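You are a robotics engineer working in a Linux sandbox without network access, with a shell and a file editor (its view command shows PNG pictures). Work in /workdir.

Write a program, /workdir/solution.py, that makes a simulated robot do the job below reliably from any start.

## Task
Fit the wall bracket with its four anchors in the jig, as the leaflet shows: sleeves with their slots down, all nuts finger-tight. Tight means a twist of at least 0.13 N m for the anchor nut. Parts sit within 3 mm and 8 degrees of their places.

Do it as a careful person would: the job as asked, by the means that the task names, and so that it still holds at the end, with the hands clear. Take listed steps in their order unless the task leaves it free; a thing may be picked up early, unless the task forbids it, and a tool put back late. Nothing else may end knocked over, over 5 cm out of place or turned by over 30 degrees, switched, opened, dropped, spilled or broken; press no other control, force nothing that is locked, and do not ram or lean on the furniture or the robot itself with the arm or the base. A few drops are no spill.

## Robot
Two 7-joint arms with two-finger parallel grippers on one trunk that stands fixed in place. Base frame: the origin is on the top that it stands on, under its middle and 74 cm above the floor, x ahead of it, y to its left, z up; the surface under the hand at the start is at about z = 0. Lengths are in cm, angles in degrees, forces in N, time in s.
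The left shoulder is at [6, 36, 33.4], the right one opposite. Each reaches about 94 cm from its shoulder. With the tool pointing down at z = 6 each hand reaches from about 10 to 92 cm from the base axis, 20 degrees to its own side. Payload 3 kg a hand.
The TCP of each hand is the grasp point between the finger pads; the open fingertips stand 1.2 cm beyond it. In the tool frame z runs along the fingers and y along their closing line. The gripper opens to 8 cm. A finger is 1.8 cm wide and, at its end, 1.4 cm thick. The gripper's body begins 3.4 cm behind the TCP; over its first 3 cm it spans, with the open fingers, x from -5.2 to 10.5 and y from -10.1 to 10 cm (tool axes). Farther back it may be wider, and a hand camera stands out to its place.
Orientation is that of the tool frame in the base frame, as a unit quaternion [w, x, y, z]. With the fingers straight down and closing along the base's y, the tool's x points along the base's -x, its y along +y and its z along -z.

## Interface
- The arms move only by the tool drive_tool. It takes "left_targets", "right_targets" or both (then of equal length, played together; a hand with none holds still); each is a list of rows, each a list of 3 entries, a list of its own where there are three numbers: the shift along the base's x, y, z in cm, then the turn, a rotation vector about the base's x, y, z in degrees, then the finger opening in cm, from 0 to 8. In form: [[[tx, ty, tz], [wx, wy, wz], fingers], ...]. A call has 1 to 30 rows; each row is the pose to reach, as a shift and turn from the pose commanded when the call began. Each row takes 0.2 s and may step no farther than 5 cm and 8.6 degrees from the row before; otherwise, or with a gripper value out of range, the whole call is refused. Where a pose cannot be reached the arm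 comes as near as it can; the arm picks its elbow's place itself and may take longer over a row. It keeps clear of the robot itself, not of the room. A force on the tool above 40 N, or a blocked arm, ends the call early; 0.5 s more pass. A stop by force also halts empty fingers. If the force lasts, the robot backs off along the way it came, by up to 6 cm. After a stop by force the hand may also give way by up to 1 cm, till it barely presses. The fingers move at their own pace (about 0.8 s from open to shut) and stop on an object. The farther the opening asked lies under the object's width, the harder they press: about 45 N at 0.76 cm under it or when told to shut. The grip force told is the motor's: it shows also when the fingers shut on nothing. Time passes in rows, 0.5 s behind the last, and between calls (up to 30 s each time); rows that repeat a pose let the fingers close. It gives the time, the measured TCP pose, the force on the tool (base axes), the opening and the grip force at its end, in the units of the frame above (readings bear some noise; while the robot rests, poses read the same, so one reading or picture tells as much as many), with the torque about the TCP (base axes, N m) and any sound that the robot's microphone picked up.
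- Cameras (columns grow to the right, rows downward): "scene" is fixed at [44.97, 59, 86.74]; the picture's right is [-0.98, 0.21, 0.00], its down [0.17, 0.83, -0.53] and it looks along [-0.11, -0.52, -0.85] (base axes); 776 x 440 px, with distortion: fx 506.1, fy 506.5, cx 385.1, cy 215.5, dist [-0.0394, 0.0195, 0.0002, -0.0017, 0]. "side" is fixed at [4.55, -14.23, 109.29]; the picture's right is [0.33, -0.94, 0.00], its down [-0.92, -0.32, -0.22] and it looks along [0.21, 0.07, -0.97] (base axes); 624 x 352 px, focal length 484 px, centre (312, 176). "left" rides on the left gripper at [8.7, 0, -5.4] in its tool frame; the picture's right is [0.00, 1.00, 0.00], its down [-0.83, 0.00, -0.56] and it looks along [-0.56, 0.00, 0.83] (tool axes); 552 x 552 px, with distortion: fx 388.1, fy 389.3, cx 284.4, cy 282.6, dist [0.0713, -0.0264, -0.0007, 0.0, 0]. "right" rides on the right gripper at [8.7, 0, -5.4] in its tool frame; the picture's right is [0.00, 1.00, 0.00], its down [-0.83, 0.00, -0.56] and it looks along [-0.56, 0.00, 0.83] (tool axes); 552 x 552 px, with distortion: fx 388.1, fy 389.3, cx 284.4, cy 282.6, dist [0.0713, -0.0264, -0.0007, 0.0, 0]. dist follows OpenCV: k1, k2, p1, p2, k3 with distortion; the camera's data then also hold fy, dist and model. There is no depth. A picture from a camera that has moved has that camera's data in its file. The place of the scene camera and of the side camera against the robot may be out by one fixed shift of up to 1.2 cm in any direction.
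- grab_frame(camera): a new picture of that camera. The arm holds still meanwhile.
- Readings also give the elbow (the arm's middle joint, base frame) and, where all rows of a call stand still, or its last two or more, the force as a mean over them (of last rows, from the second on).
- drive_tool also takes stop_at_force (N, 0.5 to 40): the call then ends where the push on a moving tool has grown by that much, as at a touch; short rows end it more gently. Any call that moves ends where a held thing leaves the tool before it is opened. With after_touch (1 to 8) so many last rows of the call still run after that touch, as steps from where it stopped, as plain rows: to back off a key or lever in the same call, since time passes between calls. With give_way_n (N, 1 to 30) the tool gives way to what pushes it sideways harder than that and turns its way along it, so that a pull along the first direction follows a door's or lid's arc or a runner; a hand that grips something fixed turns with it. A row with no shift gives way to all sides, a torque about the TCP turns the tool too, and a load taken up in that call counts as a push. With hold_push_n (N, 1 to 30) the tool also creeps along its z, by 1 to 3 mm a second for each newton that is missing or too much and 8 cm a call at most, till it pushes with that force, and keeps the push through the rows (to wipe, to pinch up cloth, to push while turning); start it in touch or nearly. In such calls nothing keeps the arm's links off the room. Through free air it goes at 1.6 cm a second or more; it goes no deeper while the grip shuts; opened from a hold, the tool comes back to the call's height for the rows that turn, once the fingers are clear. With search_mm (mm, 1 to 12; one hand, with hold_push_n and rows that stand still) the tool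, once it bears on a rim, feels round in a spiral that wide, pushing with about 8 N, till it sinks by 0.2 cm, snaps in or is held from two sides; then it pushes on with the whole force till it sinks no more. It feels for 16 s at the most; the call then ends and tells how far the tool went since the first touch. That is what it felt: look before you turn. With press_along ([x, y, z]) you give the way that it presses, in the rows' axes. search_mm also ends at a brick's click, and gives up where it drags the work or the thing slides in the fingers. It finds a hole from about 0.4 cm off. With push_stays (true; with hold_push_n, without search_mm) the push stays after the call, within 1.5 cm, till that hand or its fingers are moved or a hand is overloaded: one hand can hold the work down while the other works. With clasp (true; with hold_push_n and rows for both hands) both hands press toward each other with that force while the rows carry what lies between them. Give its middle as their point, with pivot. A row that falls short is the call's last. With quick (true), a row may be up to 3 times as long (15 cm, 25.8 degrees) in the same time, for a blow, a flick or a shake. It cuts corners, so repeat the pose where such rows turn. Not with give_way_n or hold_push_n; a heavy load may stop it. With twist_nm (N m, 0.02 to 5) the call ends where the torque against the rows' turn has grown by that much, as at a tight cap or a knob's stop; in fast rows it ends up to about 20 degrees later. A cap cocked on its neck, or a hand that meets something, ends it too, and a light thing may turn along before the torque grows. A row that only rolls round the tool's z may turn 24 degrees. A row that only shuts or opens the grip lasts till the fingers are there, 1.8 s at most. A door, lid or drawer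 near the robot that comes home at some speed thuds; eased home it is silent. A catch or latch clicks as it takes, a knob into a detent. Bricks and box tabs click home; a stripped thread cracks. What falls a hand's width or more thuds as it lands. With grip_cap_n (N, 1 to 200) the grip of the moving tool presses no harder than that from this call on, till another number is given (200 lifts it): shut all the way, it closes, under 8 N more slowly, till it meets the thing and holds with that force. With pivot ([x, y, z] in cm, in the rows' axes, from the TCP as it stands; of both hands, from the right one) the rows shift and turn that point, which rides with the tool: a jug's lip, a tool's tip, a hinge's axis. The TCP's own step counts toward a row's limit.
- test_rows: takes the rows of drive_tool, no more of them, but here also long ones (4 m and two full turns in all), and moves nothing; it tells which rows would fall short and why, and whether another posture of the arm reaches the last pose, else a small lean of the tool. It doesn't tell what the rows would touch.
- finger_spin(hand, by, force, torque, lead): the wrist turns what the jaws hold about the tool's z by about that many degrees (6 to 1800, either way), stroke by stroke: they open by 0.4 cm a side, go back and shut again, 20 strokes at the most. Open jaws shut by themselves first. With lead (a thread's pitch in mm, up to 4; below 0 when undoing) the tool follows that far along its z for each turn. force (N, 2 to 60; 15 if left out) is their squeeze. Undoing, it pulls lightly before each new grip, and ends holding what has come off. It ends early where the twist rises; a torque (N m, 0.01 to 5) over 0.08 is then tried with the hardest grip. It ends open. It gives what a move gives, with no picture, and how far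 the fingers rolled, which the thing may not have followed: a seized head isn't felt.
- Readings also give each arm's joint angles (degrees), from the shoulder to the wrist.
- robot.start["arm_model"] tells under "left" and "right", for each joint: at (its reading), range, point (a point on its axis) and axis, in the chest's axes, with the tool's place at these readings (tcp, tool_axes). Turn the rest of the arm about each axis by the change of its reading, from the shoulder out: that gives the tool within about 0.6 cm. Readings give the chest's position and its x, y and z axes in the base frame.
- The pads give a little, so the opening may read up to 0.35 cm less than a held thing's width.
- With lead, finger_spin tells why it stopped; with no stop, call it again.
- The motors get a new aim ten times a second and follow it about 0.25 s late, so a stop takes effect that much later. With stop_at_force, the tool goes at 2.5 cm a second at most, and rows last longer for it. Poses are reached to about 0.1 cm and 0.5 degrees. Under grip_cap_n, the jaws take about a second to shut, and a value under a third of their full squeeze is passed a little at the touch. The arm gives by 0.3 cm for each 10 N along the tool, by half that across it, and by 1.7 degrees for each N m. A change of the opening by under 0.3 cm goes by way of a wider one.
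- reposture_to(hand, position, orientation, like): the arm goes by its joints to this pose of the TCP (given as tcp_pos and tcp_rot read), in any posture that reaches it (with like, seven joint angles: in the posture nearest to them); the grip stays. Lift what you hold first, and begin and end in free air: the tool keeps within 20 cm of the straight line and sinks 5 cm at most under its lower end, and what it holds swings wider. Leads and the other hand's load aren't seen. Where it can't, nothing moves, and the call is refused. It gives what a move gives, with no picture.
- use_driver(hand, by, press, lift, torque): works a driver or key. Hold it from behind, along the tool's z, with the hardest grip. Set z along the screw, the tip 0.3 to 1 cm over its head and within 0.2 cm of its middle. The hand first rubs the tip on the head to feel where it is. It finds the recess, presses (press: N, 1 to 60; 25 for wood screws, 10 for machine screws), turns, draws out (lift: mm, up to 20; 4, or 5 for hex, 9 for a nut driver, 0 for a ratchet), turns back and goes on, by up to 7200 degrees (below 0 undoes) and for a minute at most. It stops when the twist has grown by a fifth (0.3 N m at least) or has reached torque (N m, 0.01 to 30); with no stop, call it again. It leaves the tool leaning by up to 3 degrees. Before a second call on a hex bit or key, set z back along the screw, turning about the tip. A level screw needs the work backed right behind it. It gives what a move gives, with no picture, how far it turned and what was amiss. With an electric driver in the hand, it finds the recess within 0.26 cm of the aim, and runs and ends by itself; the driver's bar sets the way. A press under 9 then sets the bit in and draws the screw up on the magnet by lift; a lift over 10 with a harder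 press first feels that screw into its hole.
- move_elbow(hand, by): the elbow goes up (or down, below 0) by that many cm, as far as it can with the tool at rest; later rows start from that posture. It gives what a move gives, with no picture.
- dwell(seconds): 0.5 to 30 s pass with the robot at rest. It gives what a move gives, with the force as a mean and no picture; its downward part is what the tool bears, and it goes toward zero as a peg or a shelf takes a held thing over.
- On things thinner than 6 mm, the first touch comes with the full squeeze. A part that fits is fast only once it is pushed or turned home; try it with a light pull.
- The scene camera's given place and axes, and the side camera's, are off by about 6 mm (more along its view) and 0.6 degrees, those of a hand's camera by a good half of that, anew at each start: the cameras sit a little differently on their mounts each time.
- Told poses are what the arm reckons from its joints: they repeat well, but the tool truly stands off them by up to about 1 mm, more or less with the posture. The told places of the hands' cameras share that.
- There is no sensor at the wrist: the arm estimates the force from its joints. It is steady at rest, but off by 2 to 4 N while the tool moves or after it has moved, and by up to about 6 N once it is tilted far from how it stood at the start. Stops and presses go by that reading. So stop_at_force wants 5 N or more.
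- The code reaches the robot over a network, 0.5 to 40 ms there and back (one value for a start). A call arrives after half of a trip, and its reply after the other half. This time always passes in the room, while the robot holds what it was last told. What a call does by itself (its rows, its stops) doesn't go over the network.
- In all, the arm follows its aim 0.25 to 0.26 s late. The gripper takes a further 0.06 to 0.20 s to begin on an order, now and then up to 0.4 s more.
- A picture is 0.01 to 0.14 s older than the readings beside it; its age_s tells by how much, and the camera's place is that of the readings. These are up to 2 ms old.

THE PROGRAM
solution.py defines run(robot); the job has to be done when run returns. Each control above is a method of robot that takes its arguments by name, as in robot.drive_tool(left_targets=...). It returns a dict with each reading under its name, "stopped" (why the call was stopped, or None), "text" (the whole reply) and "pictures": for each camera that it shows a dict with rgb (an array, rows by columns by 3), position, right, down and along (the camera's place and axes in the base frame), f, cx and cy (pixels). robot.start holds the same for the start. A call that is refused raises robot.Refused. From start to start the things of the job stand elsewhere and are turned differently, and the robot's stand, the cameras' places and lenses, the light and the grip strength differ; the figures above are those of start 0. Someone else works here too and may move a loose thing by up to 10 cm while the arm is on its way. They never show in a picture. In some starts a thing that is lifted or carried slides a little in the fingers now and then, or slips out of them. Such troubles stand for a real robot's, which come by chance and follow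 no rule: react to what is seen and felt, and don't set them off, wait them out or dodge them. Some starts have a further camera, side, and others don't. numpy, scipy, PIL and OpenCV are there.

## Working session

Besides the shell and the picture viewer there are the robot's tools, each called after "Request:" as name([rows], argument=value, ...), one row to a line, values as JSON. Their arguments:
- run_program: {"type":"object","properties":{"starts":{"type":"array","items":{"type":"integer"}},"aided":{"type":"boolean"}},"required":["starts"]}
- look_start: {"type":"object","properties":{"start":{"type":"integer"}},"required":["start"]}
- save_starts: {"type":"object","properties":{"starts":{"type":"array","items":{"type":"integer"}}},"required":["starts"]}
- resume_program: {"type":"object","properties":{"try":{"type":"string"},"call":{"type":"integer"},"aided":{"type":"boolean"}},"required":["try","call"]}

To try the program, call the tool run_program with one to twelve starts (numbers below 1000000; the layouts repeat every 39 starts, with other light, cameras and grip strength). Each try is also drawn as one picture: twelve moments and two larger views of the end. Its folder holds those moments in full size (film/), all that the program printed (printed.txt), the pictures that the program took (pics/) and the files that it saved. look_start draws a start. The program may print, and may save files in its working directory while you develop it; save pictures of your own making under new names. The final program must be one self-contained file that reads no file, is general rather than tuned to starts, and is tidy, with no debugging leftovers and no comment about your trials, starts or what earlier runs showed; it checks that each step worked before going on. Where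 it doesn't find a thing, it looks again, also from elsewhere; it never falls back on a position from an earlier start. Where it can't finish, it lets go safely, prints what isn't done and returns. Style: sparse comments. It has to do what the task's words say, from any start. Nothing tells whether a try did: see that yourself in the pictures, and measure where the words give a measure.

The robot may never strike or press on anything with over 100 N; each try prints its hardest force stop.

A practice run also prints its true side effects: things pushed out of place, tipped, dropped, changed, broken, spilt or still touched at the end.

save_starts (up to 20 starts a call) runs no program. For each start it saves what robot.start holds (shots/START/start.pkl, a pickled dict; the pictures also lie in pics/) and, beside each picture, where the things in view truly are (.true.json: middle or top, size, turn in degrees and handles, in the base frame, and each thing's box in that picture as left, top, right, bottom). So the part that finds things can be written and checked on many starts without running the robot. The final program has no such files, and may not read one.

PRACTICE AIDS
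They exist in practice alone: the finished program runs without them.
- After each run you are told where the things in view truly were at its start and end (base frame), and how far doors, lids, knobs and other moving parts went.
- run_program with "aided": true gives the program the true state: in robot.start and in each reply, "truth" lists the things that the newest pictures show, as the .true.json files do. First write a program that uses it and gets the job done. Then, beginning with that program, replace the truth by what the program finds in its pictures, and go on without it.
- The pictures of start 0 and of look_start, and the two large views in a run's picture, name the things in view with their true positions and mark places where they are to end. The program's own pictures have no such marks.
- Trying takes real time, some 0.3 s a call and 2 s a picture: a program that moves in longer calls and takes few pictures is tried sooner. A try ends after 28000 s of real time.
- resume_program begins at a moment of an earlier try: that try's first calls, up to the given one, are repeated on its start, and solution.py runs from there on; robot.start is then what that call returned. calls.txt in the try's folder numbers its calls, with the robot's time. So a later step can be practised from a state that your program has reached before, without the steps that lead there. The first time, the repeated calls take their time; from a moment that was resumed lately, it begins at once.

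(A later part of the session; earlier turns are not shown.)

```bash
cd /workdir/dev; cat p3.py p4.py
```

```text
def brightness(image):
    return image.mean(-1)


def tints(image):
    """Yellowness and redness, free of the brightness."""
    r, g, b = np.moveaxis(image, -1, 0)
    total = r + g + b + 40
    return (r + g - 2 * b) / total, 2 * (r - g) / total


def mean_over(raster, kernel):
    return cv2.filter2D(raster, -1, (kernel / kernel.sum()).astype(np.float32), borderType=cv2.BORDER_REPLICATE)


def band(grid, inner, outer, toward=None):
    """A ring kernel, or a quarter of it."""
    n = int(outer * grid.scale + 1.5)
    offsets = np.moveaxis(np.mgrid[-n:n + 1, -n:n + 1], 0, -1)
    r = norm(offsets)
    kernel = np.clip(r - inner * grid.scale + (0.5 if inner else 1), 0, 1) * np.clip(outer * grid.scale - r + 0.5, 0, 1)
    return kernel if toward is None else kernel * (np.abs(wrap(heading(offsets) - toward)) <= 45)


def oblong(grid, half, yaw, reach, middle=(0, 0)):
    n = int(reach * grid.scale + 1.5)
    local = np.moveaxis(np.mgrid[-n:n + 1, -n:n + 1], 0, -1) @ rz(yaw)[:2, :2] - np.multiply(middle, grid.scale)
    return np.clip(np.multiply(half, grid.scale) - np.abs(local) + 0.5, 0, 1).prod(-1)


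def peaks(grid, raster, least, apart, most=12):
    top = (raster == maximum_filter(raster, int(2 * apart * grid.scale) | 1)) & (raster > least)
    cells = []
    for cell in sorted(np.argwhere(top), key=lambda c: -raster[tuple(c)]):
        if len(cells) < most and all(norm(cell - other) > apart * grid.scale for other in cells):
            cells.append(cell)
    return [(grid.place(c), tuple(c)) for c in cells]


def mosaic(views, grid, z):
    """The median picture of the level z."""
    stack = np.array([np.where(valid[..., None] > 0, image, 999).astype(np.int16)
                      for image, valid in (v.flatten(grid, z) for v in views)])
    stack.sort(0)
    count = (stack[..., 0] < 999).sum(0)
    middle = [np.take_along_axis(stack, k[None, ..., None], 0)[0] for k in (np.maximum(count - 1, 0) // 2, count // 2 % len(views))]
    return np.where(count[..., None] > 0, (middle[0] + middle[1]) / 2, 0).astype(np.float32)


def find_jig(view):
    """The jig by its four dark rings: x, y, z, yaw and a score."""
    grid = Grid([8, -45], [60, 50], 4)
    image, valid = view.flatten(grid, SOCKET_TOP - 0.3)
    light = np.log(brightness(image) + 10)
    outside = np.min([mean_over(light, band(grid, 2.2, 2.7, a)) for a in range(0, 360, 90)], 0)
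    rings = np.clip(outside - mean_over(light, band(grid, 1.2, 1.7)), 0, 0.7) * cv2.erode(valid, np.ones((13, 13)))
    places = grid.places()
    best = (None, 0)
    for yaw in range(-90, 90, 3):
        score = np.sort([grid.read(rings, places + (rz(yaw) @ c)[:2]) for c in CORNERS], 0)[:3].mean(0)
        if score.max() > best[1]:
            best = np.r_[places.reshape(-1, 2)[score.argmax()], 0, yaw], score.max()
    return best


def brass(image):
    yellow, red = tints(image)
    return np.clip((yellow - np.maximum(red, 0) - 0.15) / 0.15, 0, 1)


def glare(image):
    return np.clip((image[..., 0] - 170) / 30, 0, 1)


def steel(image):
    return np.clip(image[..., 2] - image[..., 0], 12, 55) / 22


def radial(grid, raster, radius, soft):
    """How evenly a raster rises outward across a circle, from -1 to 1."""
    slope = np.gradient(cv2.GaussianBlur(raster, (0, 0), 0.6))
    size, kernel = np.hypot(*slope) + soft, band(grid, radius - 0.09, radius + 0.09)
    out = unit(np.moveaxis(np.indices(kernel.shape) - len(kernel) // 2, 0, -1))
    return sum(cv2.filter2D(s / size, -1, (kernel * out[..., k] / kernel.sum()).astype(np.float32)) for k, s in enumerate(slope))


def sweep(yaws, response):
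    """The best response over the yaws at each cell, and its yaw."""
    responses = np.array([response(yaw) for yaw in yaws])
    return responses.max(0), np.array(yaws)[responses.argmax(0)]


def block(grid, raster, half, yaw, margin=1.0, middle=(0, 0), open_side=0.0):
    """How much an oblong stands out from its surroundings; open_side leaves out the margin beyond its +x side."""
    reach = norm(np.add(half, margin) + np.abs(middle))
    inside = oblong(grid, half, yaw, reach, middle)
    outside = oblong(grid, np.add(half, [margin - open_side / 2, margin]), yaw, reach, np.subtract(middle, [open_side / 2, 0])) - inside
    return cv2.filter2D(raster, -1, (inside / inside.sum() - outside / outside.sum()).astype(np.float32))


def ridge(grid, raster, half, yaw):
    """How much a bar stands out from both of its sides."""
    strips = [mean_over(raster, oblong(grid, (half, 0.45), yaw, half + 1, (0, y))) for y in (0, -1.3, 1.3)]
    return strips[0] - np.maximum(strips[1], strips[2])


def on_its_side(yaw, rise=0.0):
    return rz(yaw) @ turn(EY, 90 - rise)


def within(p, place, half):
    """Whether points lie in the oblong that has its middle and yaw at place."""
    return (np.abs((np.asarray(p)[..., :2] - place[:2]) @ rz(place[3])[:2, :2]) < half).all(-1)


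BOARDS = {'washers': (np.array([5.0, 10.5]), DECK), 'rack': (np.array([2.5, 10.5]), 3.2), 'pegs': (np.array([2.5, 10.5]), DECK)}
STATIONS = np.outer([-7.5, -2.5, 2.5, 7.5], EY)
LEAFLET_HALF, LEAFLET_SLOPE = np.array([10.5, 21.0]), 57.0
LEAST_SEATED = {'bolt': 0.36, 'sleeve': 0.33, 'bracket': 0.35, 'washer': 0.57, 'nut': 0.48}
LEAST_SCORE = {'bolt': 0.32, 'sleeve': 0.42, 'bracket': 0.35, 'washer': 0.48, 'nut': 0.45}


def board_edges(name):
    half, top = BOARDS[name]
    holes = [circle(1.17, top, 1, 12, p) for p in STATIONS if name == 'rack']
    edges = np.vstack([slab(half, top, np.zeros(3), 0, 24)] + holes)
    return lambda eye: edges


class Survey:
    """Finds the things on the table in a set of views."""

    def __init__(self, views, low, high, jig, bases):
        self.views, self.tracers = views, [Tracer(v) for v in views]
        self.grid, self.rough, self.levels = Grid(low, high, 6), Grid(low, high, 3), {}
        self.jig, self.boards, self.parts = jig, {}, []
        self.leaflet = self.find_leaflet()
        places = self.grid.places()
        self.table = np.all([norm(places - base[:2]) > radius for base, radius in bases], 0)
        if self.leaflet is not None:
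            self.table &= ~within(places, self.leaflet, LEAFLET_HALF)
        self.find_boards()

    def find_parts(self, known, wanted):
        """The parts besides the known ones, up to the wanted number of each kind."""
        self.parts = list(known)
        for finder, kinds in ((self.standing_bolts, ['bolt']), (self.bracket, ['bracket']), (self.standing_sleeves, ['sleeve']),
                              (self.lying_bolts, ['bolt']), (self.lying_sleeves, ['sleeve']), (self.rings, ['washer', 'nut'])):
            for part in sorted(finder() if any(wanted[kind] for kind in kinds) else (), key=lambda part: -part.score):
                if wanted[part.kind] and part.score > LEAST_SCORE[part.kind] and not self.taken(part.middle):
                    self.parts.append(part)
                    wanted[part.kind] -= 1
        for place in (place for name, place in self.boards.items() if name == 'washers'):
            washers = [part.pos - place[:3] for part in self.parts if part.kind == 'washer' and within(part.pos, place, BOARDS['washers'][0])]
            place[3] += 180 * (sum(p @ rz(place[3]) @ EX for p in washers) < 0)
        return self.parts[len(known):]

    def level(self, z):
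        if z not in self.levels:
            self.levels[z] = mosaic(self.views, self.grid, z)
        return self.levels[z]

    def taken(self, p, room=1.3):
        """Whether a part that was found before fills this place."""
        for part in self.parts:
            if part.kind == 'bracket':
                if p[2] < part.pos[2] + 0.5 and part.pos[2] < 5 and within(p, np.r_[part.pos, part.yaw], PLATE_HALF):
                    return True
            else:
                along = np.clip((p - part.pos) @ part.axis, -2 * (not part.lying), LENGTH[part.kind] + 2 * (not part.lying))
                if norm(p - part.pos - along * part.axis) < room:
                    return True
        return False

    def on_plate(self, p):
        """Whether places lie on the fitted bracket, off its bolts."""
        bolts = self.jig[:2] + (CORNERS @ rz(self.jig[3]).T)[:, :2]
        fitted = any(part.kind == 'bracket' and part.pos[2] > 5 for part in self.parts)
        return fitted & within(p, self.jig, PLATE_HALF) & (norm(p[..., None, :2] - bolts).min(-1) > 1.3)

    def floors(self, p):
        """The levels on which a thing may rest at this place."""
        out = {0.0}
        if within(p, self.jig, JIG_HALF + 0.5):
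            out = {DECK} | (out if not within(p, self.jig, JIG_HALF - 0.5) else set())
        if self.on_plate(p):
            out.add(SEAT['washer'])
        for name, place in self.boards.items():
            half, top = BOARDS[name]
            if within(p, place, half + 0.5):
                out = {top} | (out if not within(p, place, half - 0.5) else set()) | ({RAIL} if name == 'washers' else set())
        return sorted(out)

    def watching(self, p, most=4):
        """The nearest views that show a point."""
        return sorted((t for t in self.tracers if t.shows(p)), key=lambda t: norm(t.view.pos - p))[:most]

    def best(self, guesses, reach=0.4, tries=1, **freedom):
        """The guess that the views bear out best, fitted."""
        tracers = self.watching(guesses[0].middle)
        if not tracers:
            return guesses[0]
        return max((refine(tracers, guess, **freedom) for guess in seek(tracers, guesses, reach)[:tries]), key=lambda part: part.score)

    def find_leaflet(self):
        image = self.level(0.7)[::2, ::2]
        white = np.clip((brightness(image) - 110) / 30, 0, 1) * np.clip(2 - np.abs(tints(image)[1] + 0.03) / 0.06, 0, 1)
        white *= np.clip(2 - np.abs(tints(image)[0]) / 0.08, 0, 1)
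        score, yaws = sweep(range(-40, 41, 2), lambda yaw: block(self.rough, white, (0.8, 21), yaw, 1.0, (0.8, 0), 1.0))
        for p, cell in peaks(self.rough, score * (self.rough.places()[..., 0] > 30), 0.4, 5, 1):
            return np.r_[at_height(p, 0) + rz(yaws[cell]) @ EX * LEAFLET_HALF[0], yaws[cell]]

    def find_boards(self):
        wood = np.clip((tints(self.level(2.1)[::2, ::2])[0] - 0.12) / 0.08, 0, 1) * self.table[::2, ::2]
        for names in (['washers'], ['rack', 'pegs'], ['rack', 'pegs']):
            names = [name for name in names if name not in self.boards]
            half = BOARDS[names[0]][0]
            score, yaws = sweep(range(-90, 90, 3), lambda yaw: block(self.rough, wood, half, yaw))
            for p, cell in peaks(self.rough, score, 0.55, 5, 1):
                fits, tracers = {}, self.watching(at_height(p, 1), 6)
                for name in names if tracers else ():
                    x = fit(tracers, board_edges(name), upright, [*p, 0, yaws[cell]], [1, 1, 0.05, 3], (7, 5, 3, 2))
                    fits[support(tracers, board_edges(name), upright, x)[0]] = name, x
                    wood *= ~within(self.rough.places(), x, half + 0.3)
                if fits:
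                    self.boards.update([fits[max(fits)]])

    def standing_bolts(self):
        columns = np.min([mean_over(brass(self.level(z)), band(self.grid, 0, 0.45)) for z in (6.0, 7.2, 10.0)], 0)
        columns -= 0.5 * mean_over(brass(self.level(10.0)), band(self.grid, 0.8, 1.2))
        holes = [self.jig[:3] + CORNERS @ rz(self.jig[3]).T]
        holes += [x[:3] + STATIONS @ rz(x[3]).T for name, x in self.boards.items() if name == 'rack']
        for p, _ in peaks(self.grid, columns * self.table, 0.3, 1.5, 10):
            floors = [DECK] if norm(np.vstack(holes)[:, :2] - p).min() < 1 else [f for f in self.floors(p) if f == 0]
            if floors and not self.taken(at_height(p, 6)):
                yield self.best([Part('bolt', at_height(p, floor)) for floor in floors])

    def standing_sleeves(self):
        for floor in (0.0, DECK):
            image = self.level(floor + LENGTH['sleeve'])
            ring = radial(self.grid, np.log(brightness(image) + 20), 0.6, 0.03)
            ring -= mean_over(np.clip(tints(image)[0] * 5, 0, 1), band(self.grid, 0.6, 0.8))
            for p, _ in peaks(self.grid, ring * self.table, 0.3, 1.5, 16):
                if floor in self.floors(p) and not self.taken(at_height(p, 4)):
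                    yield self.best([Part('sleeve', at_height(p, floor))], 0.25)

    def bars(self, kind, mask):
        """Places and yaws of what may be a lying bolt or sleeve."""
        for z in (0.7, 2.1):
            raster = cv2.blur(mask(self.level(z)), (3, 3))[::2, ::2]
            score, yaws = sweep(range(0, 180, 8), lambda yaw: ridge(self.rough, raster, LENGTH[kind] / 2, yaw))
            for p, cell in peaks(self.rough, score * self.table[::2, ::2], 0.35, 2, 6):
                for floor in self.floors(p):
                    if abs(floor + 0.8 - z) < 0.9 and not self.taken(at_height(p, floor + 0.8)):
                        yield at_height(p, floor + 0.8), yaws[cell]

    def propped(self, part, floor):
        """The lying part, or the same with one end or both resting on something, if that fits better."""
        guesses, level = [], at_height(part.middle, floor)
        for foot, top, angle in itertools.product((0, 0.6, 1.2, 2.1), (0, 0.6, 1.2, 2.1), (-2.5, 0, 2.5)):
            slope = np.degrees(np.arcsin((top - foot) / LENGTH[part.kind])) - 2.4 * (part.kind == 'bolt')
            guesses.append(Part.centred(part.kind, level + (foot + top) / 2 * UP, on_its_side(part.yaw + angle, slope)))
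        raised = self.best(guesses, 0.4, 6, rise=0.15, lean=2)
        return raised if raised.score > part.score + 0.03 else part

    def lying_bolts(self):
        for p, yaw in self.bars('bolt', brass):
            guesses = [Part.centred('bolt', p, on_its_side(yaw + a + b, -2.4)) for a in (0, 180) for b in (-4, 0, 4)]
            yield self.propped(self.best(guesses, 0.7, rise=0.3, lean=4), p[2])

    def lying_sleeves(self):
        for p, yaw in self.bars('sleeve', steel):
            part = self.best([Part.centred('sleeve', p, on_its_side(yaw + a)) for a in (-5, 0, 5)], 0.6, rise=0.1, lean=2)
            part = self.propped(part, p[2])
            yield part if slot_side(self.watching(p), part) > 0 else flipped(part)

    def blobs(self, mask, radius, least, most):
        responses = []
        for z, area in ((0.7, self.table), (2.1, self.table), (9.8, self.on_plate(self.grid.places()))):
            raster = mask(self.level(z))
            outside = [mean_over(raster, band(self.grid, 1.5, 2.0, a)) for a in range(0, 360, 90)]
            responses.append(area * (mean_over(raster, band(self.grid, 0, radius)) - (np.max if mask is glare else np.mean)(outside, 0)))
        return peaks(self.grid, np.max(responses, 0), least, 1.5, most)

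    def rings(self):
        """Nuts and washers."""
        for p, _ in self.blobs(brass, 1.15, 0.15, 24) + self.blobs(glare, 1.05, 0.25, 8):
            floors = [floor for floor in self.floors(p) if not self.taken(at_height(p, floor + 0.5), 1.7)]
            guesses = [Part('washer', at_height(p, floor)) for floor in floors]
< truncated lines 292-333 >
...                   for y in (-1.43, 1.43) for z in (1.2, 2.3, 3.0, 3.6, 4.1, 4.45, 4.59)]),
    'washer': pipe_points(1.3, (0, 0.25), n=16),
    'nut': pipe_points(1.05, (0, 0.5, 1))}
JIG_POINTS = np.vstack([box_points(JIG_HALF, [DECK])] + [box_points((1.2, 1.2), [0.4], (0, y)) for y in (-10.1, 10.1)]
                       + [pipe_points(0.45, [0.7], (0, y)) for y in (-10.1, 10.1)]
                       + [pipe_points(r, [SOCKET_TOP], c, 20) for c in CORNERS for r in (1.3, SOCKET_RADIUS)])
MAST_POINTS = np.vstack([pipe_points(5.5, (1, 3, 5, 7), n=24), box_points((9.8, 2.7), (8, 11.3), (-1.5, 0), 1.0)]
                        + [pipe_points(2.3, [z], (2.9 - 0.23 * z, 0), 8) for z in range(12, 80, 2)])


def solid(part):
    return SOLIDS[part.kind] @ part.rot.T + part.pos


def board_points(name, place):
    half, top = BOARDS[name]
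    extra = {'rack': [box_points(half, [top / 2], spacing=1.0)], 'pegs': [pipe_points(0.5, [2.8], p) for p in STATIONS],
             'washers': [box_points((0.55, 10), [RAIL], (2.5, 0))]}
    return placed(np.vstack([box_points(half, [top])] + extra[name]), place)


def leaflet_points(place):
    points = box_points(LEAFLET_HALF, [0], spacing=1.2)
    points[:, 2] = np.minimum((points[:, 0] + LEAFLET_HALF[0]) * np.tan(np.radians(LEAFLET_SLOPE)), 25.5)
    sides = points[np.abs(points[:, 1]) > LEAFLET_HALF[1] - 0.1]
    return placed(np.vstack([points] + [sides * [1, 1, k] for k in np.arange(0, 1, 0.1)]), place)


def hand_boxes(gap):
    """The hand's half on its +y side: low corner, high corner and the margin to keep. The fingers come first."""
    g = gap / 2
    return [((-0.9, g, -0.6), (0.9, g + 1.4, 1.2), 0.12), ((-1.0, g + 0.1, -2.0), (1.0, g + 2.05, -0.6), 0.15),
            ((-1.05, g + 0.3, -3.4), (1.05, g + 2.7, -2.0), 0.2), ((-3.2, 0, -10.5), (3.2, 10.1, -3.4), 0.4),
            ((-5.2, 0, -8.3), (-3.0, 1.8, -4.5), 0.35), ((3.0, 0, -9.0), (7.0, 1.0, -4.6), 0.4),
            ((6.9, 0, -7.2), (10.5, 1.5, -3.6), 0.4), ((-4.8, 0, -21.0), (4.8, 4.8, -10.5), 0.8),
            ((-4.0, 0, -16.0), (4.0, 8.8, -11.0), 0.8)]


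def hand_corners(gap, first=0):
    corners = np.array([c for low, high, _ in hand_boxes(gap)[first:] for c in itertools.product(*zip(low, high))])
    return np.vstack([corners, corners * [1, -1, 1]])


def lowest(R, gap, held=None):
    """How far the hand and its load reach below the TCP."""
    points = hand_corners(gap) if held is None else np.vstack([hand_corners(gap), solid(held)])
    return -(R[..., 2, :] @ points.T).min(-1)


def hand_room(cloud, p, R, gap, most=2.0):
    """The room between the hand and the cloud or the table at each pose, beyond the margins."""
    room = np.minimum((p[:, 2:] + R[:, 2] @ hand_corners(gap, 3).T).min(1) - 0.35, most)
    floor = (p[:, 2] - lowest(R, gap)).min() - most
    cloud = cloud[(cloud[:, 2] > floor) & ((cloud > p.min(0) - 24) & (cloud < p.max(0) + 24)).all(1)].astype(np.float32)
    for k in np.nonzero(room > 0)[0]:
        local = (cloud - p[k].astype(np.float32)) @ R[k].astype(np.float32)
        local[:, 1] = np.abs(local[:, 1])
        local = local[(local[:, 2] < 1.2 + most) & (np.abs(local[:, :2]) < 10.5 + most).all(1)]
        for low, high, margin in hand_boxes(gap) if len(local) else ():
            outside = np.maximum(np.maximum(np.float32(low) - local, local - np.float32(high)), 0)
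            room[k] = min(room[k], np.sqrt(np.einsum('ij,ij->i', outside, outside).min()) - margin)
            if room[k] < 0:
                break
    return room


# Points in the hand, and how far the robot keeps each from the axis of an arm's foot and of the column above it.
GUARDS = np.array([[0, y, -0.25, 11.0, 9.5] for y in (-2.4, 0, 2.4)] + [[0, y, -5.1, 12.25, 10.4] for y in np.linspace(-7.8, 7.8, 5)]
                  + [[0, 0, z, 14.95, 14.95] for z in (-6, -11, -16, -21)] + [[9.2, 0, -6.6, 11.4, 9.0]])
FOOT, COLUMN, TRUNK = 10.5, 42.0, np.array([0.3, 0, 5.1])
FULL_GRIP = 200
# Leaning back with the forearm up, an arm is out of the other's way. The robot keeps the other's links this far from it.
PARKED, LINK_GUARDS = np.array([0.0, -45, 0, 60, 0, 100, 0]), np.r_[[19] * 11, 17.5, 17, 16, 14, 14]


def steps(start, end, slow):
    """Points on a way down, close together around the heights where a touch is likely."""
    heights = [start[2]]
    while heights[-1] > end[2]:
        room = min(abs(heights[-1] - z + 0.1) for z in slow)
        heights.append(max(heights[-1] - np.clip(room - 0.45, 0.14, 0.45), end[2]))
    return [end + (start - end) * (z - end[2]) / (start[2] - end[2]) for z in heights[1:]] or [end]


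class Arm:
    """One arm: what it can reach, and how it is moved."""

    def __init__(self, robot, hand, readings):
        self.robot, self.hand, self.readings = robot, hand, readings
        self.side = 1 if hand == 'left' else -1
        self.kin = Kinematics(readings['arm_model'][hand], np.array(readings['chest position']), np.array(readings['chest axes']))
        self.base = self.kin.base + [0.5, -0.7 * self.side, 0]
        self.opening = min(8.0, self.read('finger_gap'))
        self.mount, self.other, self.jig, self.held, self.width = Mount(), None, None, None, 0.0
        self.parked, self.cap = False, FULL_GRIP

    def read(self, name):
        return self.readings[f'{self.hand}_{name}']

    def pose(self):
        return np.array(self.read('tcp_pos'), float), Rotation.from_quat(np.roll(self.read('tcp_rot'), -1)).as_matrix()

    def joints(self):
        return np.array(self.read('joint angles'), float)

    def seeds(self, p, R):
        bearing, q = heading(p - self.kin.base), np.tile([0.0, 0, 0, 130, 0, 55, 0], (len(p), 1))
        middle = (self.kin.low[6] + self.kin.high[6]) / 2
        q[:, 0] = bearing * self.kin.axes[0, 2]
        q[:, 6] = middle + wrap(self.roll_sense() * (heading(R[:, :, 1]) - 90 - bearing) - middle)
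        return q

    def is_at(self, p, R):
        here, turned = self.pose()
        return norm(here - p) < 0.8 and norm(rotvec(R @ turned.T)) < 4

    def nominal(self):
        """The posture for the tool's pose that has the elbow up."""
        p, R = (value[None] for value in self.pose())
        seed = self.seeds(p, R)
        seed[0, 6] = self.joints()[6] + wrap(seed[0, 6] - self.joints()[6])
        q, solved = self.kin.solve(p, R, seed, 24)
        return q[0] if solved[0] and abs(q[0, 2]) < 70 else self.joints()

    def roll_sense(self):
        """How the last joint's reading follows the yaw of a hand that points down."""
        return -np.sign(self.kin.axes[6] @ self.kin.rot[:, 2])

    def roll_left(self, q, way):
        """How far the last joint can still turn the hand's yaw up (way 1) or down (way -1)."""
        return self.kin.high[6] - q[..., 6] if way * self.roll_sense() > 0 else q[..., 6] - self.kin.low[6]

    def links(self, q):
        """Points along the arm from the shoulder to the hand."""
        tcp, rot, points, _ = self.kin.forward(q)
        chain = [points[:, 1], points[:, 3], points[:, 4], tcp - 21 * rot[:, :, 2], tcp - 7 * rot[:, :, 2]]
        return np.stack([a + (b - a) * k / n for a, b, n in zip(chain, chain[1:], (4, 7, 2, 3)) for k in range(1, n + 1)], 1)

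    def body_room(self, p, R):
        """The room between the hand and the robot's bases and trunk."""
        points = p[:, None] + GUARDS[:, :3] @ R.transpose(0, 2, 1)
        posts = [(at_height(arm.base, top), GUARDS[:, k]) for arm in (self, self.other) for top, k in ((FOOT, 3), (COLUMN, 4))]
        rooms = [norm(np.maximum(points - top, [-999, -999, 0])) - guard for top, guard in posts + [(TRUNK, GUARDS[:, 3] - 4.8)]]
        return np.min(rooms, (0, 2)) - 0.1

    def link_room(self, q, cloud):
        """The room around the arm's links, with the other arm parked."""
        links, tall = self.links(q), cloud[cloud[:, 2] > 5]
        room = np.minimum(cKDTree(tall).query(links[:, :-3])[0].min(1), links[:, :-3, 2].min(1)) - 7.5
        other = np.vstack([self.other.kin.points[1], self.other.links(PARKED)[0]])
        return np.minimum(room, (cKDTree(other).query(links)[0] - LINK_GUARDS).min(1))

    def rest(self):
        """A folded posture over the arm's own end of the table."""
        bearing = 50 * self.side
        p, R = at_height(self.kin.base + 35 * rz(bearing) @ EX, 42)[None], tool(bearing)[None]
        return self.kin.solve(p, R, self.seeds(p, R))[0][0]

    def hub(self, q, most=45):
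        """A posture high over the open table, on the side that q is turned to."""
        bearing = heading(self.kin.forward(q)[0][0] - self.kin.base)
        return np.r_[np.clip(bearing, -most, most) * self.kin.axes[0, 2], self.rest()[1:6], q[6]]

    def rate(self, p, R, gap, cloud, seed=None):
        """Postures for tool poses, and a cost that is infinite where they can't be taken."""
        q, cost = np.zeros((len(p), 7)), np.full(len(p), np.inf)
        body = self.body_room(p, R)
        k = np.nonzero((body > 0) & (norm(p - self.kin.base) < 100))[0]
        if len(k):
            q[k], solved = self.kin.solve(p[k], R[k], self.seeds(p[k], R[k]) if seed is None else seed, 24)
            rolls = np.minimum(self.roll_left(q[k], 1), self.roll_left(q[k], -1))
            k = k[solved & (np.abs(q[k, 2]) < np.interp(q[k, 3], (160, 170), (60, 20))) & (np.abs(q[k, 4]) < 115) & (q[k, 3] > 22) & (rolls > 12)]
        if len(k):
            room = np.minimum(hand_room(cloud, p[k], R[k], gap), self.link_room(q[k], cloud))
            slack = np.minimum(q[k] - self.kin.low, self.kin.high - q[k]).min(1)
            strain = np.clip(1 - slack / 15, 0, 1) + np.clip(1 - body[k] / 1.5, 0, 1) + np.clip(1.3 - q[k, 3] / 60, 0, 1)
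            strain += np.clip(np.abs(q[k, 2]) / 20 - 1, 0, 2)
            cost[k] = np.where(room > 0, 2 * np.clip(1 - room / 1.2, 0, 1) ** 2 + strain, np.inf)
        return q, cost

    def call(self, name, **arguments):
        reply = getattr(self.robot, name)(**arguments)
        self.readings.update({key: value for key, value in reply.items() if key.startswith(HANDS)})
        note('  call', self.hand, name, reply.get('clock'), self.pose()[0], self.read('finger_gap'), self.read('grasp_force'), self.read('ft_force'), self.joints(), remarks(reply))
        if self.held is not None and self.read('finger_gap') < self.width - 0.45:
            kind, self.held = self.held.kind, None
            raise Trouble(f'a {kind} slipped out of the fingers')
        return reply

    def drive(self, rows, **options):
        rows = [[[float(v) for v in shift], [float(v) for v in turned], float(self.opening)] for shift, turned in rows]
        return self.call('drive_tool', **{self.hand + '_targets': rows}, **options)

    def rows(self, poses, step):
        """Rows from where the tool is, each with the number of the pose that it leads to."""
        here, turned = self.pose()
        p0, R0, out = here, turned, []
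        for index, (p, R) in enumerate(poses):
            w = rotvec(R @ R0.T)
            n = max(1, int(np.ceil(max(norm(p - p0) / step, norm(w) / 8.0))))
            out += [((p0 + (p - p0) * k / n - here, rotvec(turn(w, k / n) @ R0 @ turned.T)), index + (k == n)) for k in range(1, n + 1)]
            p0, R0 = p, R
        return out

    def follow(self, poses, step=4.5, rest=0, **options):
        """Drives through the poses; tells whether it got to the end without a stop."""
        for _ in range(8):
            rows = self.rows(poses, step)
            batch = [row for row, _ in rows[:21]]
            reply = self.drive(batch + batch[-1:] * rest * (len(rows) <= 21), **options)
            if reply['stopped'] and not options:
                raise Trouble('the arm met something')
            if reply['stopped']:
                return False
            if len(rows) <= 21:
                break
            poses = poses[rows[20][1]:]
        if not self.is_at(*poses[-1]):
            raise Unreached('a pose was out of reach')
        return True

    def move(self, p, R=None, **how):
        return self.follow([(np.array(p, float), self.pose()[1] if R is None else R)], **how)

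    def settle(self, p, R, point=np.zeros(3)):
        """Brings a point of the tool closely to where it is at the pose p, R."""
        self.move(p, R, rest=1)
        for _ in range(3):
            here, turned = self.pose()
            miss = p + R @ point - here - turned @ point
            if norm(miss[:2]) < 0.035 and norm(rotvec(R @ turned.T)) < 0.6:
                break
            self.move(p, R, rest=1) if norm(rotvec(R @ turned.T)) > 0.6 else self.move(here + miss, rest=1)

    def descend(self, z, step=0.15, force=7.0):
        """Goes straight down to the height z unless it touches something first."""
        p, R = self.pose()
        return p[2] <= z or self.move(at_height(p, z), R, step=step, stop_at_force=force)

    def roll(self, angle, axis, shift=np.zeros(3), step=24.0):
        """Turns the tool about an upright axis while it shifts; tells whether it got to the end without a stop."""
        lever = self.pose()[0] - axis
        shares = np.linspace(0, 1, max(1, int(np.ceil(abs(angle) / step))) + 1)[1:]
        rows = [(rz(angle * k) @ lever - lever + shift * k, angle * k * UP) for k in shares]
        return not self.drive(rows + rows[-1:], quick=True)['stopped']

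    def fingers(self, opening, **options):
        self.opening = float(np.clip(opening, 0, 8))
        self.drive([(np.zeros(3), np.zeros(3))], **options)
        return self.read('finger_gap')

    def shut(self, force=FULL_GRIP):
        options, self.cap = {} if force == self.cap else {'grip_cap_n': force}, force
        return self.fingers(0, **options)

    def let_go(self, opening):
        self.held = None
        self.fingers(opening)

    def can_follow(self, poses):
        p0, R0 = self.pose()
        rows = [[list(map(float, p - p0)), list(map(float, rotvec(R @ R0.T))), self.opening] for p, R in poses]
        text = self.robot.test_rows(**{self.hand + '_targets': rows})['text']
        note('  test', text)
        return 'fall short' not in text

    def reposture(self, q, p=None, R=None):
        """Goes by the joints; tells whether the robot found a way."""
        if p is None:
            p, R = (value[0] for value in self.kin.forward(q)[:2])
        try:
            reply = self.call('reposture_to', hand=self.hand, position=list(map(float, p)), like=list(map(float, q)),
                              orientation=list(map(float, np.roll(Rotation.from_matrix(R).as_quat(), 1))))
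        except self.robot.Refused:
            return False
        return not reply['stopped']

    def raise_elbow(self):
        try:
            self.call('move_elbow', hand=self.hand, by=15.0)
        except self.robot.Refused:
            pass

    def look(self):
        picture = self.call('grab_frame', camera=self.hand)['pictures'][self.hand]
        return View(picture, self.pose()[0], self.read('finger_gap'), self.mount)
```

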